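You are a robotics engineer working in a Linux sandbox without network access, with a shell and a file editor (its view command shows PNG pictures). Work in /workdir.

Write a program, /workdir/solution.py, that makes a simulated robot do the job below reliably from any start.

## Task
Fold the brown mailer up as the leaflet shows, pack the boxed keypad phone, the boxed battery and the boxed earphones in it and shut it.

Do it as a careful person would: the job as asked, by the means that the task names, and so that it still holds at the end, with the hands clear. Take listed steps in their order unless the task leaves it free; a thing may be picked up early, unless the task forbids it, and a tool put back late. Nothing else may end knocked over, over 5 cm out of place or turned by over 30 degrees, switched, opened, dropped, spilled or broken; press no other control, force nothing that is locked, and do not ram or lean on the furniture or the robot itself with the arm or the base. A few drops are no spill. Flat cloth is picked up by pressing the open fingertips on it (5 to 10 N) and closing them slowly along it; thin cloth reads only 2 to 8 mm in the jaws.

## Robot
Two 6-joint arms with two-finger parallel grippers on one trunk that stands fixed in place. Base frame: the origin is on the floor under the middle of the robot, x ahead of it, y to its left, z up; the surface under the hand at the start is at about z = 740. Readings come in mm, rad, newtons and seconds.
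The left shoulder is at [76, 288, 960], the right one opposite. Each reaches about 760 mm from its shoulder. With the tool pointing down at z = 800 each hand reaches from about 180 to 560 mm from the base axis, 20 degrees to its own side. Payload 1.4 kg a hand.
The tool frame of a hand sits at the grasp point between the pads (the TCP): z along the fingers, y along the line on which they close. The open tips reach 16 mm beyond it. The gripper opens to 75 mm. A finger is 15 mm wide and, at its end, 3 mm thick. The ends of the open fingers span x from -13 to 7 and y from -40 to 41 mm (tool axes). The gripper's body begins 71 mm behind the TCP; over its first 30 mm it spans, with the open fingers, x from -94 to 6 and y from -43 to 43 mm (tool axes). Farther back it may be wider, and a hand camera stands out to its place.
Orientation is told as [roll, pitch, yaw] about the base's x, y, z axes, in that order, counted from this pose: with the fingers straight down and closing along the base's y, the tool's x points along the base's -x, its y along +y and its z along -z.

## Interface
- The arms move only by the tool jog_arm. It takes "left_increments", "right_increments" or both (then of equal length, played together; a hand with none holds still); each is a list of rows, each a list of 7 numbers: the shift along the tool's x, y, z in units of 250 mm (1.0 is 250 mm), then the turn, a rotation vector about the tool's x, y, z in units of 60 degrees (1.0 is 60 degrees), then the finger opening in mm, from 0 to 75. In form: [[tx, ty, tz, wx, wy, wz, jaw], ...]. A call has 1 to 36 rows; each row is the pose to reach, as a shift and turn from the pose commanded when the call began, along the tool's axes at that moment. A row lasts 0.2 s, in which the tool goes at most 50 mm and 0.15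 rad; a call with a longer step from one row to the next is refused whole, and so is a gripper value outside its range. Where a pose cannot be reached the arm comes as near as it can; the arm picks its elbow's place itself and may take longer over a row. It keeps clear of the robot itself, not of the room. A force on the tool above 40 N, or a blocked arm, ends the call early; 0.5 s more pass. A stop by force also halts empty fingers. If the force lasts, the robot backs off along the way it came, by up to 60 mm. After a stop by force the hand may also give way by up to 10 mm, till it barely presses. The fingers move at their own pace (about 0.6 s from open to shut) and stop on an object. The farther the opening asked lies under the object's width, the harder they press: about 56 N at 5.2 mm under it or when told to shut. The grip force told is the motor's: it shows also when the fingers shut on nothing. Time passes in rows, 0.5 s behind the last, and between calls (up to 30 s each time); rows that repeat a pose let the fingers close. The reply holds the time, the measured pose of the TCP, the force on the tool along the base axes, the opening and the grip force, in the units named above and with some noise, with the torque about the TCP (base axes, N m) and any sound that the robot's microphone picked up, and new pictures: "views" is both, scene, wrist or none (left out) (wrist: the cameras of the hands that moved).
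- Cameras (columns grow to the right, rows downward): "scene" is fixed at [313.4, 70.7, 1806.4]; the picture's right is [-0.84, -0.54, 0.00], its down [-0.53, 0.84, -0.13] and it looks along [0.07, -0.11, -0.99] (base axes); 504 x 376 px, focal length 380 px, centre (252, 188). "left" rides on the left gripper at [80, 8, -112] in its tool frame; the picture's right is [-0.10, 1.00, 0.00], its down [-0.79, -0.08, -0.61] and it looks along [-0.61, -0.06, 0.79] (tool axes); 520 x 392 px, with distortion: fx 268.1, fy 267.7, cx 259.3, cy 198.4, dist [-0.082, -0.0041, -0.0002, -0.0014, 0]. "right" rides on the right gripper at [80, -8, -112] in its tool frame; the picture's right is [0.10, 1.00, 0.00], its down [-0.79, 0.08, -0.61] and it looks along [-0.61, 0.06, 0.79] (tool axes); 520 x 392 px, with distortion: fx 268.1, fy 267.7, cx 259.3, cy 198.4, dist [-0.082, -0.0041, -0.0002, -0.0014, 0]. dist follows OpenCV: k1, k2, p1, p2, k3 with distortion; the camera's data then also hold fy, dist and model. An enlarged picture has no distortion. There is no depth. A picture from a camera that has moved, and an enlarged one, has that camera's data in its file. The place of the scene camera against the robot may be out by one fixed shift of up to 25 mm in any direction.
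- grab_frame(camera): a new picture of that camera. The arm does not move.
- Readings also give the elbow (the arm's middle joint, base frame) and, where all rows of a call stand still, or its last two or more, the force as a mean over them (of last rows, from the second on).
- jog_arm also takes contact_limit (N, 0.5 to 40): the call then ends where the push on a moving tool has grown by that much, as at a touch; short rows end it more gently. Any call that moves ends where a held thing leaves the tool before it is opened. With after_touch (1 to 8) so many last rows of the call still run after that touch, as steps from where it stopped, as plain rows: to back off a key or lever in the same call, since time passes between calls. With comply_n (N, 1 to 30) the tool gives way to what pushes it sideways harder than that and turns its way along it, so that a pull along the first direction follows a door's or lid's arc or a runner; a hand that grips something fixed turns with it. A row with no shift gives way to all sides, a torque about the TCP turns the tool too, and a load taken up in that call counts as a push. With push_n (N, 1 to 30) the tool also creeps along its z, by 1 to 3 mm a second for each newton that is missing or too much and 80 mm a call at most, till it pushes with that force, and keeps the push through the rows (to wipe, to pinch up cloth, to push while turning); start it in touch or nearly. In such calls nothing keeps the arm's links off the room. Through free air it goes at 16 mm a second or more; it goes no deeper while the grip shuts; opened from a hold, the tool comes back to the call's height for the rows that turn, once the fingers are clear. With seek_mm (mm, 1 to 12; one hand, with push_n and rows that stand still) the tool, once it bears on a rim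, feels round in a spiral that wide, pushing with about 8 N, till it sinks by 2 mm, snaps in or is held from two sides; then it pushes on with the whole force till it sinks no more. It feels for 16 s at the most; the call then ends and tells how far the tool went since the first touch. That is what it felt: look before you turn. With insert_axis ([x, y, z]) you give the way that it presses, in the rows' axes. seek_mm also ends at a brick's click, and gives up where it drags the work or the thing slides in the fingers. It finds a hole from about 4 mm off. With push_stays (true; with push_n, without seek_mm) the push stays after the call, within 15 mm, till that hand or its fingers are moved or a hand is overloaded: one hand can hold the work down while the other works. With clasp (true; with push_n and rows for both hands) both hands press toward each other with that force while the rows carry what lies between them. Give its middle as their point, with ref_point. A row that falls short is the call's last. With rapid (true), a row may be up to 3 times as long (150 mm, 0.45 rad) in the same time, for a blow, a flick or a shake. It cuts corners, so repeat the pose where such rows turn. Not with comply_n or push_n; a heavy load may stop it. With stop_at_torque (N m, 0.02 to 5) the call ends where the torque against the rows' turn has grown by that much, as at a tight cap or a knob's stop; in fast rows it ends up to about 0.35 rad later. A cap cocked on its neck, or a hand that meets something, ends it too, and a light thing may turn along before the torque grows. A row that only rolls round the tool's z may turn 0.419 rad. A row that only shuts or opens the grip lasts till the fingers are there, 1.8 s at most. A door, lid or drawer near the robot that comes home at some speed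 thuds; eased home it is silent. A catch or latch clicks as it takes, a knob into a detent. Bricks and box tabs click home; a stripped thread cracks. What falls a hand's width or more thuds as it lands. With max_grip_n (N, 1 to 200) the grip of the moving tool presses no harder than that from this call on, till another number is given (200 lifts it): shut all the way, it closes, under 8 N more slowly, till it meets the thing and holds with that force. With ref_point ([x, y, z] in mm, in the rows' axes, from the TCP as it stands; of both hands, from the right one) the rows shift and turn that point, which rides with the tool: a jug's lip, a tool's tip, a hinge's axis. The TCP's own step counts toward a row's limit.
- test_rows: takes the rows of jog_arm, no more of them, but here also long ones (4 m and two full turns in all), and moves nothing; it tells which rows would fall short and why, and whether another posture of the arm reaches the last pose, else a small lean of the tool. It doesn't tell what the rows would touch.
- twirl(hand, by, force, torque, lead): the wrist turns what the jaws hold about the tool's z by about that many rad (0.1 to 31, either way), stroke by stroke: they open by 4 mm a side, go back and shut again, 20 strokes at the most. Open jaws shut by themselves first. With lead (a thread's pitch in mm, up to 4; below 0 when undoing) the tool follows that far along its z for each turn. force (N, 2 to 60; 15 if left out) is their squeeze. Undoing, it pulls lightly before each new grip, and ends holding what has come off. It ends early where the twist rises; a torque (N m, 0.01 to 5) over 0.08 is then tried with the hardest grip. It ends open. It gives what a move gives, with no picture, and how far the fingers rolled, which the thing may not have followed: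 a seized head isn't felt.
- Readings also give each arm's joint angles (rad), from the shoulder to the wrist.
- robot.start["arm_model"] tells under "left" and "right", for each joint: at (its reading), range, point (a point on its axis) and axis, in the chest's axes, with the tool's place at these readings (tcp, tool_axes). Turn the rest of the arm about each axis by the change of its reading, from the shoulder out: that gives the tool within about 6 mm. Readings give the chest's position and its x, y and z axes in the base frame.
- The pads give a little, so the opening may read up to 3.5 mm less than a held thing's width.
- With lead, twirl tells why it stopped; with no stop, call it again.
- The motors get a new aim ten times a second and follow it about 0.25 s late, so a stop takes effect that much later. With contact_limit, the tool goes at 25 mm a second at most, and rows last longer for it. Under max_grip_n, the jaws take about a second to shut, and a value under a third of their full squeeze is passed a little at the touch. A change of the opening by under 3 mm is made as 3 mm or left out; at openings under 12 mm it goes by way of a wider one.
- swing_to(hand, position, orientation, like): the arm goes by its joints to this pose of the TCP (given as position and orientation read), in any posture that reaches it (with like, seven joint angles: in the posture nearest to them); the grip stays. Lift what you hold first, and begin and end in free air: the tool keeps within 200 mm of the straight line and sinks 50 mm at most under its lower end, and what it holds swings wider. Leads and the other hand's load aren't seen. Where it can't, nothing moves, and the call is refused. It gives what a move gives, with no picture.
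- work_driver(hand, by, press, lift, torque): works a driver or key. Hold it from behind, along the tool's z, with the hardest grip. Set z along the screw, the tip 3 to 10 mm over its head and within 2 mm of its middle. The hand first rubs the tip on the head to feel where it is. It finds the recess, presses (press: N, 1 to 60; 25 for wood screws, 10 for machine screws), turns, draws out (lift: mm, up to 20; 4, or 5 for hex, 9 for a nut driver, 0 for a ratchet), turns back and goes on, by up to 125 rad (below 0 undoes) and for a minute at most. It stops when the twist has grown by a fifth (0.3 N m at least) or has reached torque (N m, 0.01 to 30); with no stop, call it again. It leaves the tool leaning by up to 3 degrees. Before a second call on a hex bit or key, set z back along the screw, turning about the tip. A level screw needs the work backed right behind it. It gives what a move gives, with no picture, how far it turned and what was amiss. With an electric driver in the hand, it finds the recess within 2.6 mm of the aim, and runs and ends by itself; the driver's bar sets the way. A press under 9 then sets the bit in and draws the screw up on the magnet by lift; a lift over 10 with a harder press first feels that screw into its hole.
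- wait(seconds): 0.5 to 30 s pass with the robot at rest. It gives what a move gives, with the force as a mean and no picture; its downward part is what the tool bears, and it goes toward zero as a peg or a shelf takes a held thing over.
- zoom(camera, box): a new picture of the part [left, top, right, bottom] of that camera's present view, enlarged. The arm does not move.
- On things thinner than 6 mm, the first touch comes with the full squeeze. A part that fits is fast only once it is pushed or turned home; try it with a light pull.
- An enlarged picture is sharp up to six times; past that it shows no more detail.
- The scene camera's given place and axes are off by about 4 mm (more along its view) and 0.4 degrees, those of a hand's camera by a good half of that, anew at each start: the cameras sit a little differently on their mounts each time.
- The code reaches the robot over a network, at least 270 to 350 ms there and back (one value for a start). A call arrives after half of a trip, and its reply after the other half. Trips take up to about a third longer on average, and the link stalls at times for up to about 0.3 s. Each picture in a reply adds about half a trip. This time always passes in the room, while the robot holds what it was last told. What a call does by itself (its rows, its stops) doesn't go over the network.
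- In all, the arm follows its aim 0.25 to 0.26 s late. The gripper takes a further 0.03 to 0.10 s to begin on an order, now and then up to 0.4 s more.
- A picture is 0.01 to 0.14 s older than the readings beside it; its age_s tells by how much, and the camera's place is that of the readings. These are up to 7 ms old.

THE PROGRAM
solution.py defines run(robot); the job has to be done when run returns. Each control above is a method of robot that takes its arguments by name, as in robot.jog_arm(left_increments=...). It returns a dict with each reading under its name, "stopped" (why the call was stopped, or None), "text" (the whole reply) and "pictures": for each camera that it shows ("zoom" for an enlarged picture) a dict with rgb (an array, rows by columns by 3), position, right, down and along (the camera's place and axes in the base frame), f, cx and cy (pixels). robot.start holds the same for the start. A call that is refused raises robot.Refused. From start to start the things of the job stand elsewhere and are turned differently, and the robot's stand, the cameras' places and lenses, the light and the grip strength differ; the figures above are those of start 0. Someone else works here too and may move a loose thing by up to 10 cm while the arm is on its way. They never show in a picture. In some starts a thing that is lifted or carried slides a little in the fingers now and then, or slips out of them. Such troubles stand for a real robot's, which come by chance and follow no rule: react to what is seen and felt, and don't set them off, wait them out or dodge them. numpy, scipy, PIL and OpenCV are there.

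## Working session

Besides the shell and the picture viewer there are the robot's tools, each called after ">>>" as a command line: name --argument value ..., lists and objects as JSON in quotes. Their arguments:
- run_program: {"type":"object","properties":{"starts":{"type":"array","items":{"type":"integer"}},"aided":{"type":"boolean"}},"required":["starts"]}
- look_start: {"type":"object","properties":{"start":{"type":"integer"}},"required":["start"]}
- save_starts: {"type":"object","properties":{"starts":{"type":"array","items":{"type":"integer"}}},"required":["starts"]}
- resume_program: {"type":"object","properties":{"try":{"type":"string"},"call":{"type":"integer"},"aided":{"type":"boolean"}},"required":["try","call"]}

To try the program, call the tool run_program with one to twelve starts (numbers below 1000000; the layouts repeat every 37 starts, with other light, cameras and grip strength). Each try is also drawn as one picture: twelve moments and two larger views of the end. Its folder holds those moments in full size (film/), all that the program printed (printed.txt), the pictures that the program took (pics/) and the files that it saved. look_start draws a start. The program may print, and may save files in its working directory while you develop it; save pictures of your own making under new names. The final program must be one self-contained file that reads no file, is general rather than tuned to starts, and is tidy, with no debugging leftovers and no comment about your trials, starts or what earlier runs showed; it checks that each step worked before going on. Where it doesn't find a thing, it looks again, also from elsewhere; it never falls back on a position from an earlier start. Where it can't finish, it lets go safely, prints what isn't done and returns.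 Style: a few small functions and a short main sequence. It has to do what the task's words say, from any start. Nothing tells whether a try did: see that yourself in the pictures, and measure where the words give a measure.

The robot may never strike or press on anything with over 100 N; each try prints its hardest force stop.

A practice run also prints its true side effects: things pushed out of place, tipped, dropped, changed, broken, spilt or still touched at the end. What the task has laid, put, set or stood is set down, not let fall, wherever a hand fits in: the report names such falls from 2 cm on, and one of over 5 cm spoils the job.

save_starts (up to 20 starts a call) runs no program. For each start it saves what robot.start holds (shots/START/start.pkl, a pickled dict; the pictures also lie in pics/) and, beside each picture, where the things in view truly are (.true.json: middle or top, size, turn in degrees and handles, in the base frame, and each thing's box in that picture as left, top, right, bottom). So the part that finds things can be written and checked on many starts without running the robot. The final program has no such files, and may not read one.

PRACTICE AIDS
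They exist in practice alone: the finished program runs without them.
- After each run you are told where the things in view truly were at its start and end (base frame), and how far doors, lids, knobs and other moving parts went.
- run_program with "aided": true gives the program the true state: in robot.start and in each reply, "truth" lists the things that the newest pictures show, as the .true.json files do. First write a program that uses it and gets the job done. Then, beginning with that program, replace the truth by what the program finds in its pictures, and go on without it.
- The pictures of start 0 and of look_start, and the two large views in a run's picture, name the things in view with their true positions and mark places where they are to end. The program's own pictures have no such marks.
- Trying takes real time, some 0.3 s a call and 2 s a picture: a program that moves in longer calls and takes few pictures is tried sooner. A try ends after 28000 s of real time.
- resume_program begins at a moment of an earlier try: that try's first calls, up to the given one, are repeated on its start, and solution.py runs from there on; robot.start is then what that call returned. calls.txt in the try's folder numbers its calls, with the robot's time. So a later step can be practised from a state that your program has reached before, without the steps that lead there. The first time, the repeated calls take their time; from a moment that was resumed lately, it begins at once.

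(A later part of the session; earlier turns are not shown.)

```bash
cd /workdir && cat src/d_see.py dev/harness.py dev/runner.py
```

```text
# ---------------------------------------------------------------- seeing

PANELS = list(OUTLINES)
FOLDS = PANELS[1:]
PATTERN = np.full((600, 600), -1, np.int8)                   # the flat blank, 1 px a mm: which panel is where
for number, outline in enumerate(OUTLINES.values()):
    cv2.fillPoly(PATTERN, [np.int32((outline + 300) * 16)], number, shift=4)


def border(outline, step=4):
    """Points along the sides of an outline, and the way out of it at each."""
    area = cv2.contourArea(np.float32(outline), True)
    points, ways = [], []
    for a, b in zip(outline, np.roll(outline, -1, 0)):
        along = unit(b - a)
        for s in np.arange(2.5, np.linalg.norm(b - a) - 2, step):
            points.append([*(a + s * along), CARD / 2])
            ways.append(np.sign(area) * np.array([along[1], -along[0], 0]))
    return np.array(points), np.array(ways)


BORDERS = [border(outline) for outline in OUTLINES.values()]


class View:
    """A picture. R and p are its camera's axes and place as now believed."""

    def __init__(self, picture, arm=None):
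        self.lens, self.arm = picture, arm
        self.R, self.p = np.c_[picture["right"], picture["down"], picture["along"]], np.array(picture["position"])
        self.told = self.R, self.p
        if arm:
            self.q = arm.q
            p, R, _, _ = forward(arm.side, arm.q)
            self.told = R.T @ self.R, R.T @ (self.p - p)
        self.rgb = cv2.GaussianBlur(np.float32(picture["rgb"]), (0, 0), 0.8) + 4
        red, blue = self.rgb[..., 0], self.rgb[..., 2]
        self.warmth, self.brown = np.log(red / blue), red - 0.85 * blue

    def pose(self, error):
        """The camera's axes and place, given the errors of its mount."""
        R, p = self.told
        R, p = rot(error[-3:]) @ R, p + error[-6:-3]
        if self.arm:
            place, tool, _, _ = forward(self.arm.side, self.q + error[:6])
            R, p = tool @ R, tool @ p + place + error[6:9]
        return R, p

    def project(self, points):
        """Rows and columns at which points of the room show."""
        lens = self.lens
        x, y, z = np.moveaxis((points - self.p) @ self.R, -1, 0)
        x, y = x / np.maximum(z, 1e-3), y / np.maximum(z, 1e-3)
        k1, k2, p1, p2, _ = lens.get("dist", np.zeros(5))
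        r = np.minimum(x * x + y * y, 2.5)
        gain = 1 + k1 * r + k2 * r * r
        column = (x * gain + 2 * p1 * x * y + p2 * (r + 2 * x * x)) * lens["f"] + lens["cx"] - 0.5
        row = (y * gain + 2 * p2 * x * y + p1 * (r + 2 * y * y)) * lens.get("fy", lens["f"]) + lens["cy"] - 0.5
        return row, column

    def sample(self, image, points):
        return map_coordinates(image, self.project(points), order=1, cval=np.nan)

    def edges(self, points, ways, reach):
        """How many `ways` (a pixel each) from each point the card ends and the table begins, else nan."""
        steps = np.arange(-reach - 4, reach + 4.1, 0.5)
        line = points[:, None] + steps[:, None] * ways[:, None]
        brown, warmth = self.sample(self.brown, line), self.sample(self.warmth, line)
        drop = brown[:, 4:-12] - brown[:, 12:-4]
        inside, beyond = warmth[:, 2:-14], np.minimum(warmth[:, 16:], warmth[:, 12:-4])
        drop[~((inside > 0.25) & (inside - beyond > 0.42) & (drop > 0.4 * brown[:, 2:-14]))] = 0
        best = np.argmax(drop * (1 - 0.3 * abs(steps[8:-8]) / reach), 1)
        near = best[:, None] + np.arange(3, 14)
        slope = np.maximum(np.take_along_axis(brown, near - 1, 1) - np.take_along_axis(brown, near + 1, 1), 0) ** 2
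        found = (slope * steps[near]).sum(1) / (slope.sum(1) + 1e-9)
        return np.where(drop.max(1) > 8, found, np.nan)


def silhouette(box, view):
    """Points of the room where the mailer should end in a view, a pixel's way outward there, and their panels."""
    world = yaw(box.heading)
    frames = [(world @ R, world @ p + box.place) for R, p in (box.frame(*panel) for panel in PANELS)]
    parts = []
    for number, ((R, p), (flat, out)) in enumerate(zip(frames, BORDERS)):
        points, out = flat @ R.T + p, out @ R.T
        facing = (view.p - points[0]) @ R[:, 2]
        points = points + np.sign(facing) * R[:, 2] * CARD / 2
        rays = points - view.p
        far = np.linalg.norm(rays, axis=1, keepdims=True)
        ways = np.cross(np.cross(out, R[:, 2]), rays)
        ways *= np.sign((ways * out).sum(1, keepdims=True)) * far / np.linalg.norm(ways, axis=1, keepdims=True) / view.lens["f"]
        keep = abs(facing) > 0.12 * far[:, 0]
        parts.append((points[keep], ways[keep], np.full(keep.sum(), number)))
    points, ways, owners = map(np.concatenate, zip(*parts))
    size = np.linalg.norm(ways, axis=1, keepdims=True)
    free = np.ones(len(points), bool)
    for number, (R, p) in enumerate(frames):
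        eye = R.T @ (view.p - p)
        for margin in (3.5, 7):
            rays = (points + ways * np.maximum(margin / size, margin) - view.p) @ R
            depth = (CARD / 2 - eye[2]) / (rays[:, 2] + 1e-9)
            x, y = np.clip(eye[:2] + depth[:, None] * rays[:, :2] + 300.5, 0, 599).astype(int).T
            free &= (PATTERN[y, x] != number) | (depth < 0) | (owners == number)
    return points[free], ways[free], owners[free]


def agreement(box, view):
    """How much card, less table, a view shows where the mailer would be."""
    mask = np.zeros(view.brown.shape, np.uint8)
    for panel, (flat, _) in zip(PANELS, BORDERS):
        R, p = box.frame(*panel)
        rows, columns = view.project((flat[::2] @ R.T + p) @ yaw(box.heading).T + box.place)
        cv2.fillPoly(mask, [np.int32(np.clip(np.c_[columns, rows], -2000, 2000))], 1)
    return np.clip((view.warmth[mask > 0] - 0.15) / 0.3, -1, 1).sum()


GRID = np.stack(np.meshgrid(np.arange(-100, 1100, 4.0), np.arange(-900, 900, 4.0), [TABLE], indexing="ij"), -1)[:, :, 0]


def find_blank(view):
    """Place and heading at which a flat blank stands out best from the table in a view."""
    warmth = np.float32(np.clip(np.nan_to_num(view.sample(view.warmth, GRID)), -0.3, 0.7))
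    around = np.stack(np.meshgrid(*[np.arange(-80, 81) * 4.0] * 2, [0], indexing="ij"), -1)[:, :, 0]
    best = (-np.inf,)
    for heading in range(-180, 180, 3):
        x, y, _ = np.moveaxis(np.clip(around @ yaw(heading) + 300.5, 0, 599).astype(int), -1, 0)
        card = np.uint8(PATTERN[y, x] >= 0)
        inner, outer = card - cv2.erode(card, np.ones((15, 15))), cv2.dilate(card, np.ones((11, 11))) - card
        kernel = card / card.sum() + inner / inner.sum() - 2.0 * outer / outer.sum()
        score = cv2.filter2D(warmth, -1, np.float32(kernel))[60:220, 100:350]
        i, j = np.unravel_index(score.argmax(), score.shape)
        best = max(best, (score[i, j], *GRID[i + 60, j + 100, :2], heading))
    return best[1:]


def carries(fold, panel):
    """Whether a panel moves when a crease is folded."""
    while panel[0] != "floor" and panel != fold:
        parent = CREASES[panel[0]][0]
        panel = parent, panel[1] * (parent in SIDED)
    return panel == fold


CARRIES = np.array([[carries(fold, panel) for fold in FOLDS] for panel in PANELS])
POSE, ANGLES, JITTER = np.arange(3), 3 + np.arange(len(FOLDS)), np.arange(-6, 0)
MOUNT = {"left": ANGLES[-1] + 1 + np.arange(15), "right": ANGLES[-1] + 16 + np.arange(15), "scene": np.arange(-12, -6)}
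ARM_SPREAD = [0.03, 0.02, 0.02, 0.07, 0.04, 0.04, 8, 8, 4, 2, 2, 2, 0.006, 0.006, 0.006]


class Sight:
    """One filter for all that pictures tell: the mailer's place and creases, and the errors of arms and cameras."""

    def __init__(self, arms, box):
        self.arms, self.box = arms, box
        spread = np.r_[25, 25, 3, np.zeros(len(FOLDS)), ARM_SPREAD, ARM_SPREAD, 15, 15, 15, 0.008, 0.008, 0.008, np.zeros(6)]
        self.state, self.doubt = np.zeros(len(spread)), np.diag(spread ** 2)

    def unsettle(self, index, spread):
        """Forget what was known of these parts of the state."""
        self.doubt[index, :] = self.doubt[:, index] = 0
        self.doubt[index, index] = np.square(spread)

    def gather(self):
        box = self.box
        return np.r_[box.place[:2], box.heading, [box.angle[fold] for fold in FOLDS], self.state[ANGLES[-1] + 1:-6], np.zeros(6)]

    def adopt(self, state, view=None):
        self.state = state
        self.box.place[:2], self.box.heading = state[:2], state[2]
        self.box.angle.update(zip(FOLDS, state[ANGLES]))
        for arm in self.arms.arm.values():
            arm.error = state[MOUNT[arm.name]]
        if view:
            R, p = view.pose(state[self.mount(view)])
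            view.R, view.p = rot(state[-3:]) @ R, p + state[-6:-3]

    def mount(self, view):
        return MOUNT[view.arm.name if view.arm else "scene"]

    def slopes(self, view, points, ways, owners):
        """How many pixels each edge point moves outward as each part of the state grows."""
        box, normal = self.box, ways / (ways ** 2).sum(1, keepdims=True)
        J = np.zeros((len(points), len(self.state)))
        J[:, :2], J[:, 2] = normal[:, :2], np.cross(points - box.place, normal)[:, 2] * np.pi / 180
        for n, (name, side) in enumerate(FOLDS):
            (R, p), (_, (x, y), (dx, dy)) = box.frame(name, side), CREASES[name]
            pivot = box.place + yaw(box.heading) @ (R @ [x, y * side, CARD / 2] + p)
            axis = yaw(box.heading) @ R @ [dy * side, -dx, 0]
            J[:, ANGLES[n]] = CARRIES[owners, n] * (np.cross(points - pivot, normal) @ axis) * np.pi / 180
        J[:, JITTER] = -np.c_[normal, np.cross(points - view.p, normal)]
        error = self.state[self.mount(view)]
        R0, p0 = view.pose(error)
        for index, nudge in zip(self.mount(view), np.eye(len(error)) * 1e-4):
            R, p = view.pose(error + nudge)
            J[:, index] = J[:, JITTER] @ np.r_[p - p0, rotvec(R @ R0.T)] / 1e-4
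        return J

    def search(self, views, folds):
        """Learn from views after the mailer may have shifted and these creases may stand anywhere in their ranges."""
        self.unsettle(POSE, [15, 15, 6])
        angles = ANGLES[[FOLDS.index(fold) for fold in folds]]
        self.unsettle(angles, 8)
        state, doubt = self.gather(), self.doubt.copy()
        for view in views:
            self.adopt(state, view)

        def score(state):
            self.adopt(state)
            return sum(agreement(self.box, view) for view in views)
        moves = np.eye(len(state))
        for size in (12, 12, 6, 6, 3):
            for index, (low, high) in zip(angles, folds.values()):
                state = max((state + (angle - state[index]) * moves[index] for angle in np.arange(low, high + 1, 3.0)), key=score)
            for move in moves[POSE] * [[size], [size], [size / 2]]:
                state = max((state + steps * move for steps in (0, -1, 1, -2, 2)), key=score)
        self.adopt(state)
        for reach in (14, 6):
            self.doubt = doubt.copy()
            self.state[ANGLES[-1] + 1:] = state[ANGLES[-1] + 1:]
            seen = sum(self.fit(view, reach) for view in views)
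        return seen

    def fit(self, view, widest=45):
        """Learn from a view. Gives how many edge points agree with the mailer as it is then believed."""
        self.unsettle(JITTER, np.repeat([0.6, 0.003], 3))
        prior = self.gather()
        self.adopt(prior, view)
        reach, doubt = None, self.doubt
        for _ in range(12):
            points, ways, owners = silhouette(self.box, view)
            J = self.slopes(view, points, ways, owners)
            if reach is None:
                reach = min(2.5 * np.sqrt(np.percentile(((J @ doubt) * J).sum(1), 80)), widest)
            reach = max(int(reach), 3)
            miss = view.edges(points, ways, reach)
            J, miss = J[np.isfinite(miss)], miss[np.isfinite(miss)]
            target, left = miss + J @ (self.state - prior), miss
            for _ in range(4):
                scale = max(reach / 5, 0.8)
                weight = 1 / (1 + (left / scale) ** 2) ** 2 / scale ** 2
                doubt = np.linalg.solve(np.eye(len(prior)) + self.doubt @ (J.T * weight) @ J, self.doubt)
                change = doubt @ J.T @ (weight * target)
                left = target - J @ change
            self.adopt(prior + change, view)
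            if reach == 3 and np.sqrt(np.mean((left - miss) ** 2)) < 0.15:
                break
            reach *= 0.7
        self.doubt = (doubt + doubt.T) / 2
        self.left, self.found = left, len(points)
        return int((abs(left) < 1).sum())


# ======== practice harness
import pickle, sys, os
np.set_printoptions(precision=2,suppress=True,linewidth=200)
def fmt(v,d=0): return '('+' '.join('%.*f'%(d,x) for x in v)+')'
class Spy:
    def __init__(s,r,n=0): s._r=r; s.n=n; s.start=r.start; s.last=r.start; s.Refused=r.Refused; s.log=[]; s.pics=[]
    def __getattr__(s,k):
        def call(**a):
            r=s.last=getattr(s._r,k)(**a); s.n+=1
            for key in r:
                if 'reach' in key or 'sound' in key or 'heard' in key: print('  !',s.n,key[:22],str(r[key])[:110])
            if r.get('stopped'): print('  STOP',s.n,r['stopped'][:100])
            s.log.append({**{x:r[x] for x in r if x!='pictures'},'n':s.n})
            if r.get('pictures'): s.pics.append({**r,'n':s.n})
            return r
        return call
TN={'front wall':'front','back wall':'back','lid':'lid','tuck flap':'tuck','front ear':'front ear','back ear':'back ear','outer wall':'outer','wall top':'rim','inner wall':'inner','lid wing':'wing'}
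def true_angles(r):
    out={}
    for t in r.get('truth') or []:
        if 'now' in t:
            w=t['name'].split()[2:]; s={'left':1,'right':-1}.get(w[0],0); out[TN[' '.join(w[abs(s):])],s]=t['now']
    return out
def true_pose(r):
    for t in r.get('truth') or []:
        if t['name']=='brown mailer': return np.array([*t['centre'][:2],TABLE]),(t['yaw']+270)%360-180,t['tilt']
def short(k): return ''.join(w[0] for w in k[0].split())+{0:k[0][1:3],1:'L',-1:'R'}[k[1]]
G={'seen':{}}
def note(tag,*sides,sync=False):
    r=G['spy'].last; arms,box=G['arms'],G['box']; T=true_angles(r); P=true_pose(r)
    ch=' '.join('%s=%g'%(short(k),v) for k,v in T.items() if abs(v-G['seen'].get(k,0))>.9); G['seen'].update(T)
    m='' if not P or fmt(P[0][:2])+str(P[1:])==G.get('pose') else 'M%s h%d t%d'%(fmt(P[0][:2]),P[1],P[2])
    if P: G['pose']=fmt(P[0][:2])+str(P[1:])
    print(G['spy'].n,tag,*['%s%s F%s%s'%(NAME[s][0],fmt(box.local(s,arms[s].tip())),fmt(yaw(-box.heading)@arms[s].force()*[1,s,1],1),' w%.0f'%arms[s].width if arms[s].aim.jaw or arms[s].width>1 else '') for s in sides],m,ch)
    if sync and P: box.place,box.heading=P[:2]; box.angle.update(T)
    if r.get('stopped'): raise SystemExit
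_search=Sight.search
def _s2(self,views,folds):
    n=_search(self,views,folds); T=true_angles(G['spy'].last); b=self.box; P=true_pose(G['spy'].last)
    print(G['spy'].n,' see',n,fmt(b.place[:2],1),'%.1f'%b.heading,'/%s %d'%(fmt(P[0][:2]),P[1]) if P else '',' '.join('%s=%.1f/%s'%(short(f),b.angle[f],T.get(f)) for f in folds)); return n
Sight.search=_s2
def checkpoint(name):
    j=G['job']; a=j.arms; d={k:v for k,v in vars(j).items() if k not in('robot','arms','box','sight','scene')}
    pickle.dump(dict(n=G['spy'].n,arms={s:dict(command=a[s].command,error=a[s].error,aim=vars(a[s].aim)) for s in NAME},box=vars(j.box),sight=(j.sight.state,j.sight.doubt),scene=j.scene.lens,rest=d),open('ck_%s.pkl'%name,'wb')); print('== checkpoint',name,G['spy'].n,'t=%.0f'%G['spy'].last.get('time',0))
def begin(robot,resume=None):
    spy=G['spy']=Spy(robot)
    if resume:
        import glob
        d=pickle.load(open(glob.glob('/workdir/runs/%s*/ck_%s.pkl'%resume)[0],'rb')); spy.n=d['n']
        j=Job.__new__(Job); j.robot=spy; j.arms=arms=Arms(spy); j.box=Mailer(0,0,0); vars(j.box).update(d['box']); j.scene=View(d['scene']); j.sight=Sight(arms,j.box); j.sight.state,j.sight.doubt=d['sight']; vars(j).update(d['rest'])
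        for s in NAME: vars(arms[s]).update(d['arms'][s]); arms[s].aim=Aim(**d['arms'][s]['aim'])
    else: j=Job(spy)
    G.update(job=j,arms=j.arms,box=j.box); return j
def end():
    pickle.dump(G['spy'].log,open('log.pkl','wb')); pickle.dump(G['spy'].pics,open('pics.pkl','wb'))

def run(robot):
    job=begin(robot,RESUME)
    try: main(job)
    except SystemExit: print('aborted')
    except Failed as e: print('FAILED',e)
    finally: end()
```

```bash
cd /workdir && cat dev/dry.py dev/plan.py dev/p1.py dev/hist.py dev/mont.py; ls runs; ls runs/039_start30
```

```text
import sys,glob,inspect,copy
sys.path.insert(0,'/workdir/dev')
for _f in sorted(glob.glob('/workdir/src/*.py')): exec(compile(open(_f).read(),_f,'exec'))
exec(open('/workdir/dev/clear.py').read())
from mont import mont
np.set_printoptions(precision=2,suppress=True,linewidth=200)
_aim=Mailer.aim
def _aim2(s,*a,**k):
    r=_aim(s,*a,**k); r.state=dict(s.angle) if getattr(s,'copy',0) else None; return r
_fo=Mailer.folded
def _fo2(s,a):
    r=_fo(s,a); r.copy=1; return r
Mailer.folded=_fo2
Mailer.aim=_aim2
def fmt(v,d=0): return '('+' '.join('%.*f'%(d,x) for x in v)+')'
class DryArm:
    def __init__(s,side): s.side=side; s.aim=Aim(np.array([300,250.*side,960]),np.diag([-1.,1,-1]),75); s.width=3; s.name=NAME[side]
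    def tip(s): return s.aim.point
    def force(s): return np.array(s.aim.force,float)
class DryArms:
    def __init__(s,box,quiet=False): s.arm={k:DryArm(k) for k in NAME}; s.box=box; s.state=dict(box.angle); s.quiet=quiet; s.shots=[]; s.reply={'stopped':None,'text':''}; s.all=[]; s.rowcount=0; s.out=[]
    def __getitem__(s,k): return s.arm[k]
    def move(s,ways,step=40,views='none',**o):
        line=[f for f in inspect.stack(0)[1:5] if f.function not in('move','look','follow')][0]; b=copy.copy(s.box); W={};M={k:(9,0) for k in ways};D={k:0 for k in ways};G=(999,)
        for n in range(max(map(len,ways.values()))):
            legs={k:(s[k].aim,w[min(n,len(w)-1)]) for k,w in ways.items()}
            new=[getattr(w[n],'state',None) for w in ways.values() if n<len(w)]; new=[x for x in new if x]; st=dict(new[0]) if new else s.state
            if new: st={k:max((x[k] for x in new),key=lambda v:abs(v-s.box.angle[k])) for k in st}
            parts=max(gap((a.place(e.tip),a.R),(e.point,e.R),12,.15) for a,e in legs.values())
            s.rowcount+=max(gap((a.place(e.tip),a.R),(e.point,e.R),step,.125) for a,e in legs.values())
            for t in np.arange(1,parts+1)/parts:
                b.angle={k:s.state[k]+t*(st[k]-s.state[k]) for k in st}
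                A={k:legs[k][0].toward(legs[k][1],t) if k in legs else s[k].aim for k in NAME}; Q={k:q_cmd(k,A[k]) for k in NAME}
                G=min(G,armgap(Q[1][0],Q[-1][0],A[1].jaw,A[-1].jaw)+(n,))
                for k in NAME:
                    if k in ways:
                        q=Q[k][0]; j=np.r_[q-LOW,HIGH-q]; M[k]=min(M[k],(Q[k][1],'%d:q%d'%(n,j.argmin()%6+1) if j.min()<=Q[k][1]+1e-6 else '%d:far'%n),key=lambda x:x[0]); D[k]=max(D[k],Q[k][2])
                        tr=trunk(k,q,A[k].jaw)
                        if tr<15: M[k]=min(M[k],(tr/100,'%d:trunk'%n),key=lambda x:x[0])
                    for key,d in clearance(b,k,A[k]).items():
                        if d<{'tip':-1.6,'fing':1.5}.get(key[0],7) and d<W.get((k,)+key,(99,))[0]: W[(k,)+key]=(d,n)
            s.state=st
            for k in ways: s[k].aim=legs[k][1]
            s.all.append((b.place,b.heading,dict(st),{k:s[k].aim for k in NAME}))
        key='%s:%d'%(line.function,line.lineno)
        if not s.out or s.out[-1][0]!=key: s.out.append([key,{},0])
        rec=s.out[-1][1]; c=s.out[-1][2]; s.out[-1][2]+=len(max(ways.values(),key=len))
        def put(k,v,t):
            if v<rec.get(k,(1e9,))[0]: rec[k]=(v,t)
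        for k in ways:
            if M[k][0]<.2: put((k,'m'),M[k][0],'%s m%.2f[%s+%d]'%(NAME[k][0],*M[k],c))
            if D[k]>.16: put((k,'d'),-D[k],'%s dq%.2f'%(NAME[k][0],D[k]))
        if G[0]<28: put('g',G[0],'gap%d[%d,%d]@%d'%(*G[:3],G[3]+c))
        for k,v in W.items():
            if k[0] in ways and (v[0]<-4.5 or k[1] not in('tip','fing')): put((k[0],k[1].replace('tip','fing'),k[2]),v[0],'%s.%s-%s=%.0f@%d'%(NAME[k[0]][0],k[1],k[2],v[0],v[1]+c))
        return True
    def show(s,idx,out='/workdir/dev/a.png',views=((200,25),(270,5),(180,5)),**k):
        ims=[]
        for i in idx:
            b=copy.copy(s.box); b.place,b.heading,b.angle,A=s.all[i]; ims+=draw(b,A,views,**k)
        mont(ims,out,len(views) if len(views)>1 else 3)
def note(*a,**k): pass
from dry import *
import dry as _d, itertools
from scipy.ndimage import distance_transform_edt as edt
LO=np.array([-230,-260,-6.]); VOX=2.5; SH=(200,230,130)
def field(box,keys,extra=None):
    g=np.ones(SH,bool)
    for k in keys:
        R,p=box.frame(*k); yy,xx=np.nonzero(_d._F[k][::2,::2]==0); P=np.c_[xx-300,yy-300,xx*0+1.5]@R.T+p
        I=np.round((P-LO)/VOX).astype(int); I=I[((I>=0)&(I<SH)).all(1)]; g[tuple(I.T)]=0
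    if extra is not None:
        I=np.round((extra-LO)/VOX).astype(int); I=I[((I>=0)&(I<SH)).all(1)]; g[tuple(I.T)]=0
    return (edt(g)*VOX-1.5).astype('f4') if not g.all() else np.full(SH,99,'f4')
def look(F,X):
    I=np.round((X-LO)/VOX).astype(int); ok=((I>=0)&(I<SH)).all(1); I=np.clip(I,0,np.array(SH)-1)
    return np.where(ok,F[tuple(I.T)],60)
def cloud(jaw):
    P=np.r_[CLOUD['tip'],CLOUD['fing']][::2]+[0,jaw/2,0]; P=np.r_[P,P*[1,-1,1]]
    return np.r_[P,CLOUD['body'][::2],CLOUD['motor'][::2],CLOUD['cam'][::2]],len(P)
def handpts(box,side,a):
    P,_=cloud(a.jaw); return (P@a.R.T+a.place((0,0,0))-box.place)@yaw(box.heading)
def evalu(box,side,a,F,Fp,other=None,P=None,touch=None,slope=.25):
    """margins in mm (>0 is fine)"""
    P,nf=P or cloud(a.jaw); X=(P@a.R.T+a.place((0,0,0))-box.place)@yaw(box.heading)
    d=np.min([np.linalg.norm(P-t,axis=1) for t in (touch or [a.tip])],0); need=np.clip((d-12)*slope,-9,12)
    m={'card':(look(F,X)-need)[d>10].min(),'table':(X[:,2]-np.minimum(need,9))[d>10].min()}
    if Fp is not None: m['own']=(look(Fp,X)-np.clip((d-25)*.12,-9,8))[d>16].min()*2
    q,jm,dq=q_cmd(side,a); m['joint']=(jm-.15)*60; m['dq']=(.17-dq)*200
    if min(m.values())>-12:
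        A,B,r,i=caps(side,q,a.jaw); Y=((A[:7]+(B-A)[:7]*np.linspace(0,1,8)[:,None,None]).reshape(-1,3)-box.place)@yaw(box.heading); rr=np.tile(r[:7],8)
        m['arm']=(np.minimum(np.where(look(F,Y)==60,99,look(F,Y)),Y[:,2])-rr).min()-12; m['trunk']=trunk(side,q,a.jaw)-15
        if other is not None:
            qo=q_true(-side,other)[0]; m['gap']=(armgap(q,qo,a.jaw,other.jaw) if side>0 else armgap(qo,q,other.jaw,a.jaw))[0]-22
    return m
def plan(steps,grid,side=1,cap=6,change=.02,limit=35,**kw):
    """steps: (label, box, make(lx,ly,tw)->Aim, own panels, other hand's aim, touch points)"""
    Gd=np.array(list(itertools.product(*grid)),float); S=[];W=[]
    for lab,box,make,own,other,*touch in steps:
        F=field(box,[k for k in OUTLINES if k not in own]); Fp=field(box,own) if own else None; a=make(*Gd[0]); P=cloud(a.jaw)
        M=[evalu(box,side,make(*g),F,Fp,other,P,touch[0] if touch else None,**kw) for g in Gd]; W.append(M); S.append(np.array([min(m.values()) for m in M]))
    D=np.linalg.norm((Gd[:,None]-Gd)*([1,1,.6,1,1][:Gd.shape[1]]),axis=2); T=change*D**2/10+(D>limit)*1e3
    cost=lambda s:(cap-np.minimum(s,cap))**2/4
    c=cost(S[0]); back=[]
    for s in S[1:]: t=c[None]+T; back.append(t.argmin(1)); c=t.min(1)+cost(s)
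    path=[c.argmin()]
    for b in back[::-1]: path.append(b[path[-1]])
    for st,i,M,s in zip(steps,path[::-1],W,S): print(st[0],fmt(Gd[i]),'%.0f'%s[i],min(M[i],key=M[i].get),'(n ok %d)'%(s>0).sum())
    return Gd[path[::-1]]
from plan import *
box=Mailer(445,-5,0); box.angle.update({BACK:88,LID:3,FRONT:90,('front ear',1):-35})
H=box.aim(RIGHT,(12,40,4),(12,-22),-90,0,(0,-2,-13))
for ear,end,L,grid in (('back ear',1,((-38,-62),(-38,-38),(0,0),(40,40),(70,70),(100,100)),(np.arange(-15,31,7.5),np.arange(-55,-20,6),np.arange(-45,46,15))),
   ('back ear',1,((52,25),(60,60),(90,90),(125,125),(155,155)),(np.arange(0,46,7.5),np.arange(-50,1,7),np.arange(-120,-44,15)))):
    steps=[]
    for a0,ang in L:
        b=box.folded({(ear,1):ang})
        steps.append((ang,box.folded({(ear,1):a0}),(lambda b:lambda lx,ly,tw:b.aim(LEFT,(73*end,139,-4),(lx,ly),tw,0,(0,0,1.6),EDGE,on=ear))(b),[(ear,1)] if a0==ang else [],H))
    print(ear); plan(steps,grid,change=.1)
import pickle,sys,glob,numpy as np
run=glob.glob('/workdir/runs/%s*'%sys.argv[1])[0]; L=pickle.load(open(run+'/log.pkl','rb'))
for r in L:
    T={t['name'].replace('brown mailer ',''):t.get('now') for t in r.get('truth') or []}
    v=[T.get(k) for k in sys.argv[2:]]
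    if v!=globals().get('last') and any(x is not None for x in v): print(r['n'],'%.0f'%r.get('time',0),*v,end=' | '); last=v
import cv2, numpy as np, sys
def mont(files, out, cols=3, scale=1.0, labels=None):
    ims=[cv2.imread(f) if isinstance(f,str) else f for f in files]
    ims=[cv2.resize(i,None,fx=scale,fy=scale,interpolation=cv2.INTER_CUBIC if scale>1 else cv2.INTER_AREA) for i in ims]
    h=max(i.shape[0] for i in ims); w=max(i.shape[1] for i in ims)
    rows=(len(ims)+cols-1)//cols
    M=np.zeros((rows*h,cols*w,3),np.uint8)
    for k,i in enumerate(ims):
        r,c=divmod(k,cols); M[r*h:r*h+i.shape[0],c*w:c*w+i.shape[1]]=i
        if labels: cv2.putText(M,str(labels[k]),(c*w+4,r*h+16),0,0.55,(0,255,255),2)
    cv2.imwrite(out,M)
003_start21
004_start21
005_start26
006_start26
007_start26
008_start26
009_start26
010_start26
011_start26
012_start26
013_start26
014_start26
015_start26
016_start26
018_start26
019_start26
020_start26
021_start26
022_start12
022_start26
022_start35
022_start8
023_start22
023_start30
023_start9
024_start12
024_start26
025_start30
026_start30
027_start30
028_start30
029_start30
030_start30
031_start30
032_start30
033_start30
034_start30
035_start30
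036_start30
037_start30
038_start30
039_start30
calls.txt
ck_lifted.pkl
ck_side1.pkl
film
film.png
log.pkl
pics
pics.pkl
printed.txt
solution.py
```

View /workdir/runs/039_start30/film.png

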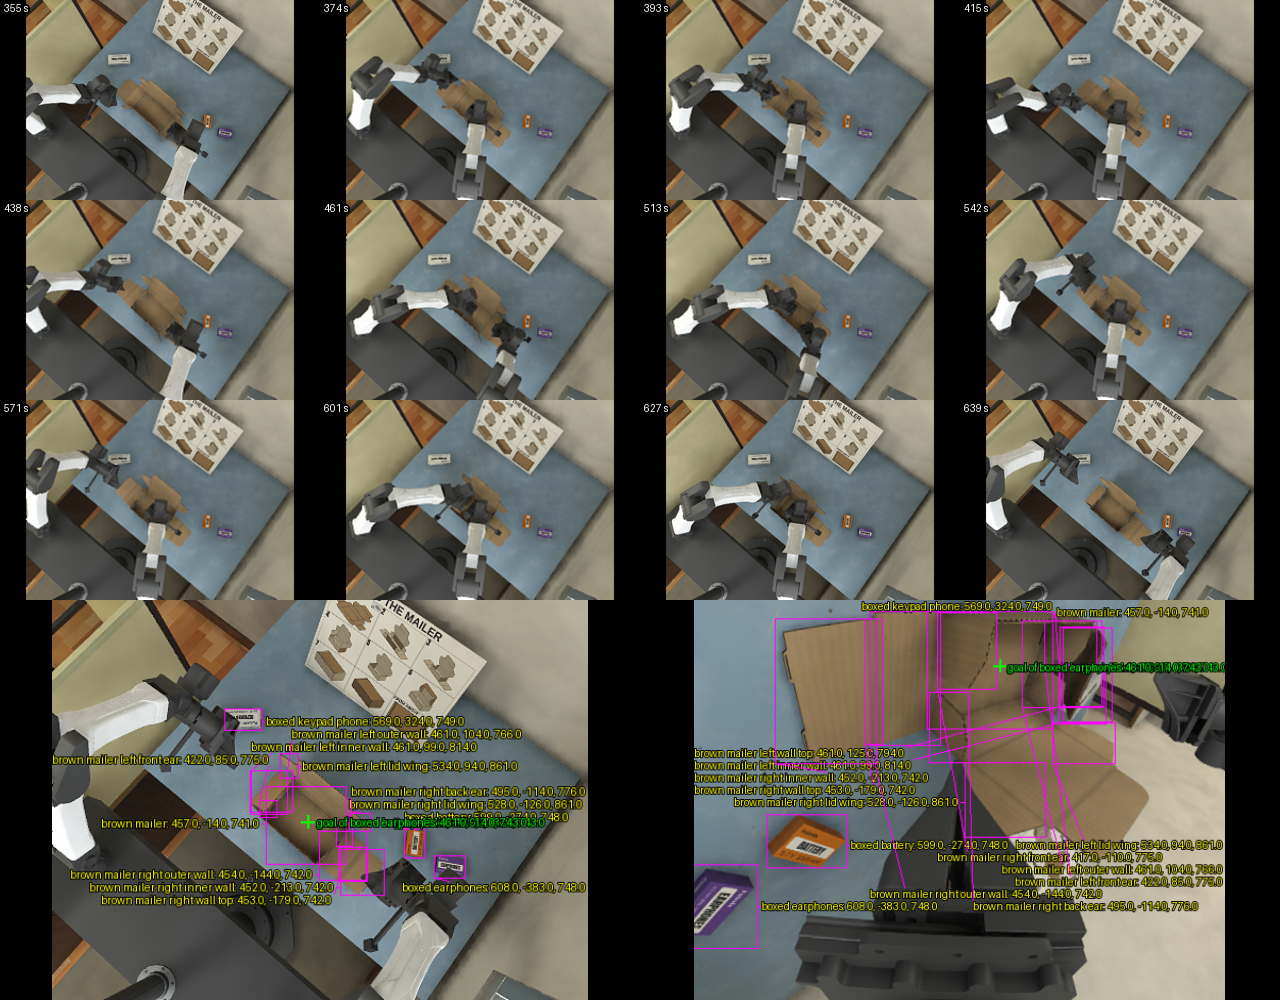

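```bash
cd /workdir && cat runs/039_start30/printed.txt; cat dev/clear.py; cat dev/x8.py
```

```text
278 set l(-24 226 1) F(-0.1 -6.2 0.8) w57 M(457 -14) h-2 t0 feR=83.9 beR=81.5 bac=69 fro=81.1 feL=82.6 beL=81.1
279 3 l(-24 226 10) F(0.1 -5.9 1.0) w57  iL=1.2 rL=1.5 oL=2.6
280 10 l(-24 223 31) F(0.1 -5.0 0.6) w57  iL=7 rL=7.5 oL=6.4
281 20 l(-24 210 61) F(-0.4 -3.7 0.7) w57  iL=12.9 rL=13.7 oL=14.2
282 35 l(-25 189 88) F(-0.3 -1.9 0.3) w57  rL=16.8 oL=28.4
283 60 l(-28 146 114) F(-0.6 -0.8 1.2) w57  iL=7.6 rL=12.2 oL=57 wL=1.1
284 off l(-26 221 91) F(-0.3 0.5 0.7) w56  iL=1.1 rL=4.7 oL=25 lid=10.7
285  see 193 (446.5 -7.1) -1.0 /(457 -14) -2 oL=26.5/None rL=1.0/4.7 iL=2.9/1.1
== checkpoint lifted 285 t=565
287 under l(-27 210 46) F(0.0 -0.6 -0.3)  
291 41 15 l(-27 180 83) F(-0.5 0.5 0.5)  rL=6.1 oL=41
296 70 20 l(-29 124 113) F(0.3 -0.5 0.6)  iL=4.2 rL=8.8 feL=85 oL=69.9
299 88 25 l(-27 83 116) F(-0.2 -0.1 0.4)  feL=89.6 oL=90 beL=90.1
301 90 50 l(-28 59 106) F(-0.0 -0.6 -2.5) w20  iL=14.1 rL=26 feL=96.3 oL=91.2 beL=94.8
303 90 75 l(-28 51 84) F(-0.1 0.4 -2.8) w52  iL=13.2 rL=55.9 feL=90.6 oL=89.8 beL=98.3
304 90 90 l(-28 48 74) F(0.6 0.2 -4.7) w58  iL=28.1
305 105 l(-29 50 58) F(0.4 0.6 -4.3) w54  rL=41.6 feL=89.7 iL=67.1 beL=95.2
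309 120 l(-27 50 50) F(1.3 -0.5 -6.3) w49  rL=33 iL=86.4 beL=93.6
313 130 l(-25 52 45) F(1.4 0.0 -7.2) w44  iL=94.7 rL=29.6 beL=92.3
317 140 l(-25 58 44) F(1.8 -1.2 -9.5) w39  iL=105.6 rL=23.3 beL=89.3
321 150 l(-25 62 44) F(2.6 -1.3 -11.8) w34  iL=110.5 rL=21.5 bac=71.7
325 160 l(-25 67 44) F(3.4 -1.4 -13.9) w30  rL=24.8 iL=111.5 bac=73
329 170 l(-25 75 43) F(3.9 -1.4 -15.3) w24  rL=29.1 iL=113.8 bac=74.6
333 178 l(-25 80 43) F(3.8 -1.2 -15.6) w20  rL=34.8 iL=115.1 bac=76.4
334 pinch l(-25 84 43) F(2.7 -0.7 -11.2) w18  rL=38.2
335 open l(-21 68 35) F(1.1 0.5 -6.0) w30 M(458 -14) h-2 t0 iL=108.4 rL=40.1
336 up l(-32 77 95) F(-0.1 0.9 1.7) w30 M(457 -14) h-2 t0 iL=69.2 feL=83 rL=27.8 oL=50.8 beL=81.7
338  see 288 (446.3 -12.2) -1.0 /(457 -14) -2 
== checkpoint side1 339 t=0
# offline clearance model; exec'd after the src files
from scipy.ndimage import distance_transform_edt as _edt
_F={}
for _k,_o in OUTLINES.items():
    _m=np.zeros((1200,1400),'u1'); cv2.fillPoly(_m,[np.round((_o+[300,300])*2*16).astype('i4')],1,8,4); _F[_k]=(_edt(1-_m)/2).astype('f4')
def _cloud():
    C={}
    P=[]
    for z in np.r_[16:-20:-2.,-20:-58:-3.]:
        xb=np.interp(z,[-58,-47,-35,-20,0,16],[-94,-92,-55,-37,-17,-4.5]); th=np.interp(z,[-58,-55,-20,0,16],[24,24,10,5,2.5])
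        for x in np.linspace(xb,7,max(4,int((7-xb)/4))): P+=[(x,0,z),(x,th,z)]
        for y in np.linspace(0,th,max(2,int(th/3))): P+=[(xb,y,z),(7,y,z)]
    P=np.array(P); C['tip']=P[P[:,2]>=8]; C['fing']=P[P[:,2]<8]
    g=np.mgrid[-94:7.1:20j,-45:45:19j,-85:-60:6j].reshape(3,-1).T
    C['body']=g[(abs(g[:,0]+43.5)>50)|(abs(g[:,1])>44)|(g[:,2]>-61)]
    a=np.linspace(0,2*np.pi,28,endpoint=False)
    C['motor']=np.array([(-44+30*np.cos(t),30*np.sin(t),z) for t in a for z in np.arange(-200,-85,6.)])
    C['cam']=np.r_[[(x,y,-121+z) for x in np.arange(-14,70,4.) for y in(-7,7) for z in(-6,6)],np.mgrid[66:96:7j,-18:18:7j,-136:-106:7j].reshape(3,-1).T]
    return C
CLOUD=_cloud()
def links(side,q):
    P=np.array([[60,300,919],[80,300,960],[80,300,1224],[20,300,1469],[-19.5,300,1543],[20,264.7,1543.]])*[1,side,1]
    A=np.array([[0,0,-side],[0,1,0],[0,1,0],[0,1,0],[-side,0,0],[0,1,0.]]); R=np.eye(3); p=np.zeros(3); out=[]
    for i,r in enumerate(rot(A*q[:,None])):
        p=p+R@(P[i]-r@P[i]); R=R@r; out.append((R,R@P[i]+p))
    t,T=forward(side,q)[:2]; return out+[(T,t)]
CAPS=[(1,(0,0,0),(0,0,264),36),(2,(0,-20,0),(0,20,0),38),(2,(-58,0,40),(-60,0,230),32),(3,(0,-15,0),(0,15,0),34),(3,(-50,0,20),(-50,0,74),28),(3,(-65,0,74),(-20,0,74),30),
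 (5,(0,50,0),(0,-35,0),31),(6,(-80,-32,-72),(-80,32,-72),16),(6,(-44,-32,-72),(-44,32,-72),16),(6,(-7,-32,-72),(-7,32,-72),16),(6,(-80,0,-95),(-80,0,-85),18),(6,(0,0,-121),(78,0,-121),8),(6,(80,0,-121),(80,0,-120),15),
 (7,(0,1,12),(-3,10,-55),5),(7,(-5,2,10),(-50,12,-42),6),(7,(-85,12,-56),(-3,12,-56),12)]
def caps(s,q,jaw):
    L=links(s,q); A=[];B=[];r=[];idx=[]
    for k,(l,a,b,rad) in enumerate(CAPS):
        for sg in ((1,-1) if l==7 else (s if l<6 else 1,)):
            R,p=L[min(l,6)]; f=lambda v:R@(np.array([v[0],sg*(v[1]+(jaw/2 if l==7 else 0)),v[2]]))+p
            A.append(f(a));B.append(f(b));r.append(rad);idx.append(k)
    return np.array(A),np.array(B),np.array(r),idx
def segdist(A,B,C,D):
    u=(B-A)[:,None];v=(D-C)[None];w=A[:,None]-C[None]
    a=(u*u).sum(-1);b=(u*v).sum(-1);c=(v*v).sum(-1);d=(u*w).sum(-1);e=(v*w).sum(-1)
    s=np.clip((b*e-c*d)/(a*c-b*b+1e-6),0,1);t=np.clip((b*s+e)/c,0,1);s=np.clip((b*t-d)/a,0,1)
    return np.linalg.norm(w+s[...,None]*u-t[...,None]*v,axis=-1)
def armgap(ql,qr,jl,jr):
    A,B,r,i=caps(1,ql,jl);E,F,s,j=caps(-1,qr,jr);d=segdist(A,B,E,F)-r[:,None]-s[None]
    k=np.unravel_index(d.argmin(),d.shape);return d.min(),i[k[0]],j[k[1]]
def trunk(side,q,jaw):
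    A,B,r,i=caps(side,q,jaw); P=A[4:]+(B-A)[4:]*np.linspace(0,1,6)[:,None,None]
    return (np.hypot(np.maximum(P[...,0]-163,0),np.maximum(P[...,2]-875,0))-r[4:]).min()
def q_true(side,a): return inverse(side,a.place((0,0,0)),a.R)
def q_cmd(side,a):
    q,m=q_true(side,a); p,R,P,A=forward(side,q); dq=np.cross(A,a.point-P)@np.array(a.force,float)/STIFFNESS
    q=q+dq; return q,min(m,*(q-LOW),*(HIGH-q)),abs(dq).max()
def short(k): return ''.join(w[0] for w in k[0].split())+{0:k[0][1:3],1:'L',-1:'R'}[k[1]]
_C={}
def clearance(box,side,a,arm=True):
    """{(part,panel):distance}"""
    X=[];lab=[];rad=[];p=a.place((0,0,0))
    for n,P in CLOUD.items():
        if n in('tip','fing'): P=P+[0,a.jaw/2,0]; P=np.r_[P,P*[1,-1,1]]
        X.append(P@a.R.T+p); lab.append(n); rad.append(np.zeros(len(P)))
    if arm:
        A,B,r,i=caps(side,q_true(side,a)[0],0); t=np.linspace(0,1,12)[:,None,None]
        X.append((A[:7]+(B-A)[:7]*t).reshape(-1,3)); lab.append('arm'); rad.append(np.tile(r[:7],12))
    ends=np.r_[0,np.cumsum([len(x) for x in X])[:-1]]; X=(np.concatenate(X)-box.place)@yaw(box.heading); rad=np.concatenate(rad)
    out={(n,'table'):d for n,d in zip(lab,np.minimum.reduceat(X[:,2]-rad,ends))}
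    key=tuple(box.angle.values())
    if _C.get('k')!=key: _C.update(k=key,F={k:box.frame(*k) for k in OUTLINES})
    FR=_C['F']
    for k in OUTLINES:
        R,p=FR[k]; Y=(X-p)@R; I=np.clip(np.round((Y[:,:2]+300)*2).astype(int),0,[1399,1199])
        d2=_F[k][I[:,1],I[:,0]]; d=np.hypot(d2,np.maximum(abs(Y[:,2]-1.5)-1.5,0))-rad
        for n,v,s,e in zip(lab,np.minimum.reduceat(d,ends),ends,np.r_[ends[1:],len(d)]):
            if v<1.5 and n!='arm':
                groups=[np.arange(s,e)]
                if n in('tip','fing'):
                    a1,a2=len(CLOUD['tip']),len(CLOUD['fing']); groups=[np.r_[j*a1:(j+1)*a1,2*a1+j*a2:2*a1+(j+1)*a2] for j in (0,1)]
                    if a.jaw<1: groups=[np.concatenate(groups)]
                for g in groups:
                    w=Y[g,2][d2[g]==0]-1.5
                    if len(w) and d[g[(g>=s)&(g<e)]].min()<1.5: v=min(v,-min(w.max(),-w.min())-1.5)
            out[n,short(k)]=v
    return out
def draw(box,aims,views=((200,25),(270,5),(180,5),(180,89)),size=380,scale=.8,mid=(0,0,70)):
    ims=[]
    for az,el in views:
        d=-np.array([np.cos(np.radians(az))*np.cos(np.radians(el)),np.sin(np.radians(az))*np.cos(np.radians(el)),np.sin(np.radians(el))]); r=unit(np.cross(d,UP)); V=np.c_[r,np.cross(d,r),d]
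        pts=[];col=[]
        for n,(k,o) in enumerate(OUTLINES.items()):
            R,p=box.frame(*k); yy,xx=np.nonzero(_F[k][::2,::2]==0); P=np.c_[xx-300,yy-300,xx*0+1.5]@R.T+p
            pts.append(P); col.append(np.tile(np.array([90,140,190])*(.55+.45*abs(R[:,2]@unit([.3,.5,.8])))+[n%3*14,n%2*14,0],(len(P),1)))
        for side,a in aims.items():
            for n,P in CLOUD.items():
                if n in('tip','fing'): P=P+[0,a.jaw/2,0]; P=np.r_[P,P*[1,-1,1]]
                P=(P@a.R.T+a.place((0,0,0))-box.place)@yaw(box.heading); pts.append(P); col.append(np.tile({'tip':(0,0,255),'fing':(0,150,0) if side>0 else (200,0,0)}.get(n,(90,90,90)),(len(P),1)))
        P=(np.concatenate(pts)-mid)@V; col=np.concatenate(col); o=np.argsort(-P[:,2]); I=np.round(P[o,:2]*scale+size/2).astype(int); ok=((I>=0)&(I<size-1)).all(1)
        im=np.full((size,size,3),255,'u1'); I=I[ok]; c=col[o][ok]
        im[np.c_[I[:,1],I[:,1]+1,I[:,1],I[:,1]+1].ravel(),np.c_[I[:,0],I[:,0],I[:,0]+1,I[:,0]+1].ravel()]=np.repeat(c,4,0); ims.append(im)
    return ims
def camview(box,side,a,scale=.6):
    p=a.place((0,0,0))+a.R@[80,8*side,-112]; R=a.R@np.array([[-.1*side,1,0],[-.79,-.08*side,-.61],[-.61,-.06*side,.79]]).T
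    v=View.__new__(View); v.R,v.p=R,p; v.lens=dict(f=268,cx=259,cy=198,dist=[-.082,0,0,0,0])
    im=np.zeros((392,520,3),'u1'); im[:]=(160,120,80); pts=[];col=[]
    for n,(k,o) in enumerate(OUTLINES.items()):
        Rk,pk=box.frame(*k); yy,xx=np.nonzero(_F[k]==0); P=(np.c_[xx/2-300,yy/2-300,xx*0+1.5]@Rk.T+pk)@yaw(box.heading).T+box.place
        pts.append(P); col.append(np.tile(np.array([70,120,170])*(.55+.45*abs(Rk[:,2]@unit([.3,.5,.8])))+[n%3*14,n%2*14,0],(len(P),1)))
    for n in('tip','fing','body'):
        P=CLOUD[n]
        if n!='body': P=P+[0,a.jaw/2,0]; P=np.r_[P,P*[1,-1,1]]
        P=(P[:,None]+np.random.uniform(-2,2,(1,40,3))).reshape(-1,3)
        pts.append(P@a.R.T+a.place((0,0,0))); col.append(np.full((len(P),3),40))
    P=np.concatenate(pts); col=np.concatenate(col); z=(P-p)@R[:,2]; o=np.argsort(-z); o=o[z[o]>10]; r,c=v.project(P[o]); r=r.round().astype(int); c=c.round().astype(int); ok=(r>=0)&(r<391)&(c>=0)&(c<519)
    r,c=r[ok],c[ok]; im[np.c_[r,r+1,r,r+1].ravel(),np.c_[c,c,c+1,c+1].ravel()]=np.repeat(col[o][ok],4,0)
    return cv2.resize(im,None,fx=scale,fy=scale,interpolation=cv2.INTER_AREA)
def main(job):
    raise_back(job); checkpoint('back')
def PRE(job): job.move({s:[parked(s)] for s in NAME})
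RESUME=('023_start30','placed')
```

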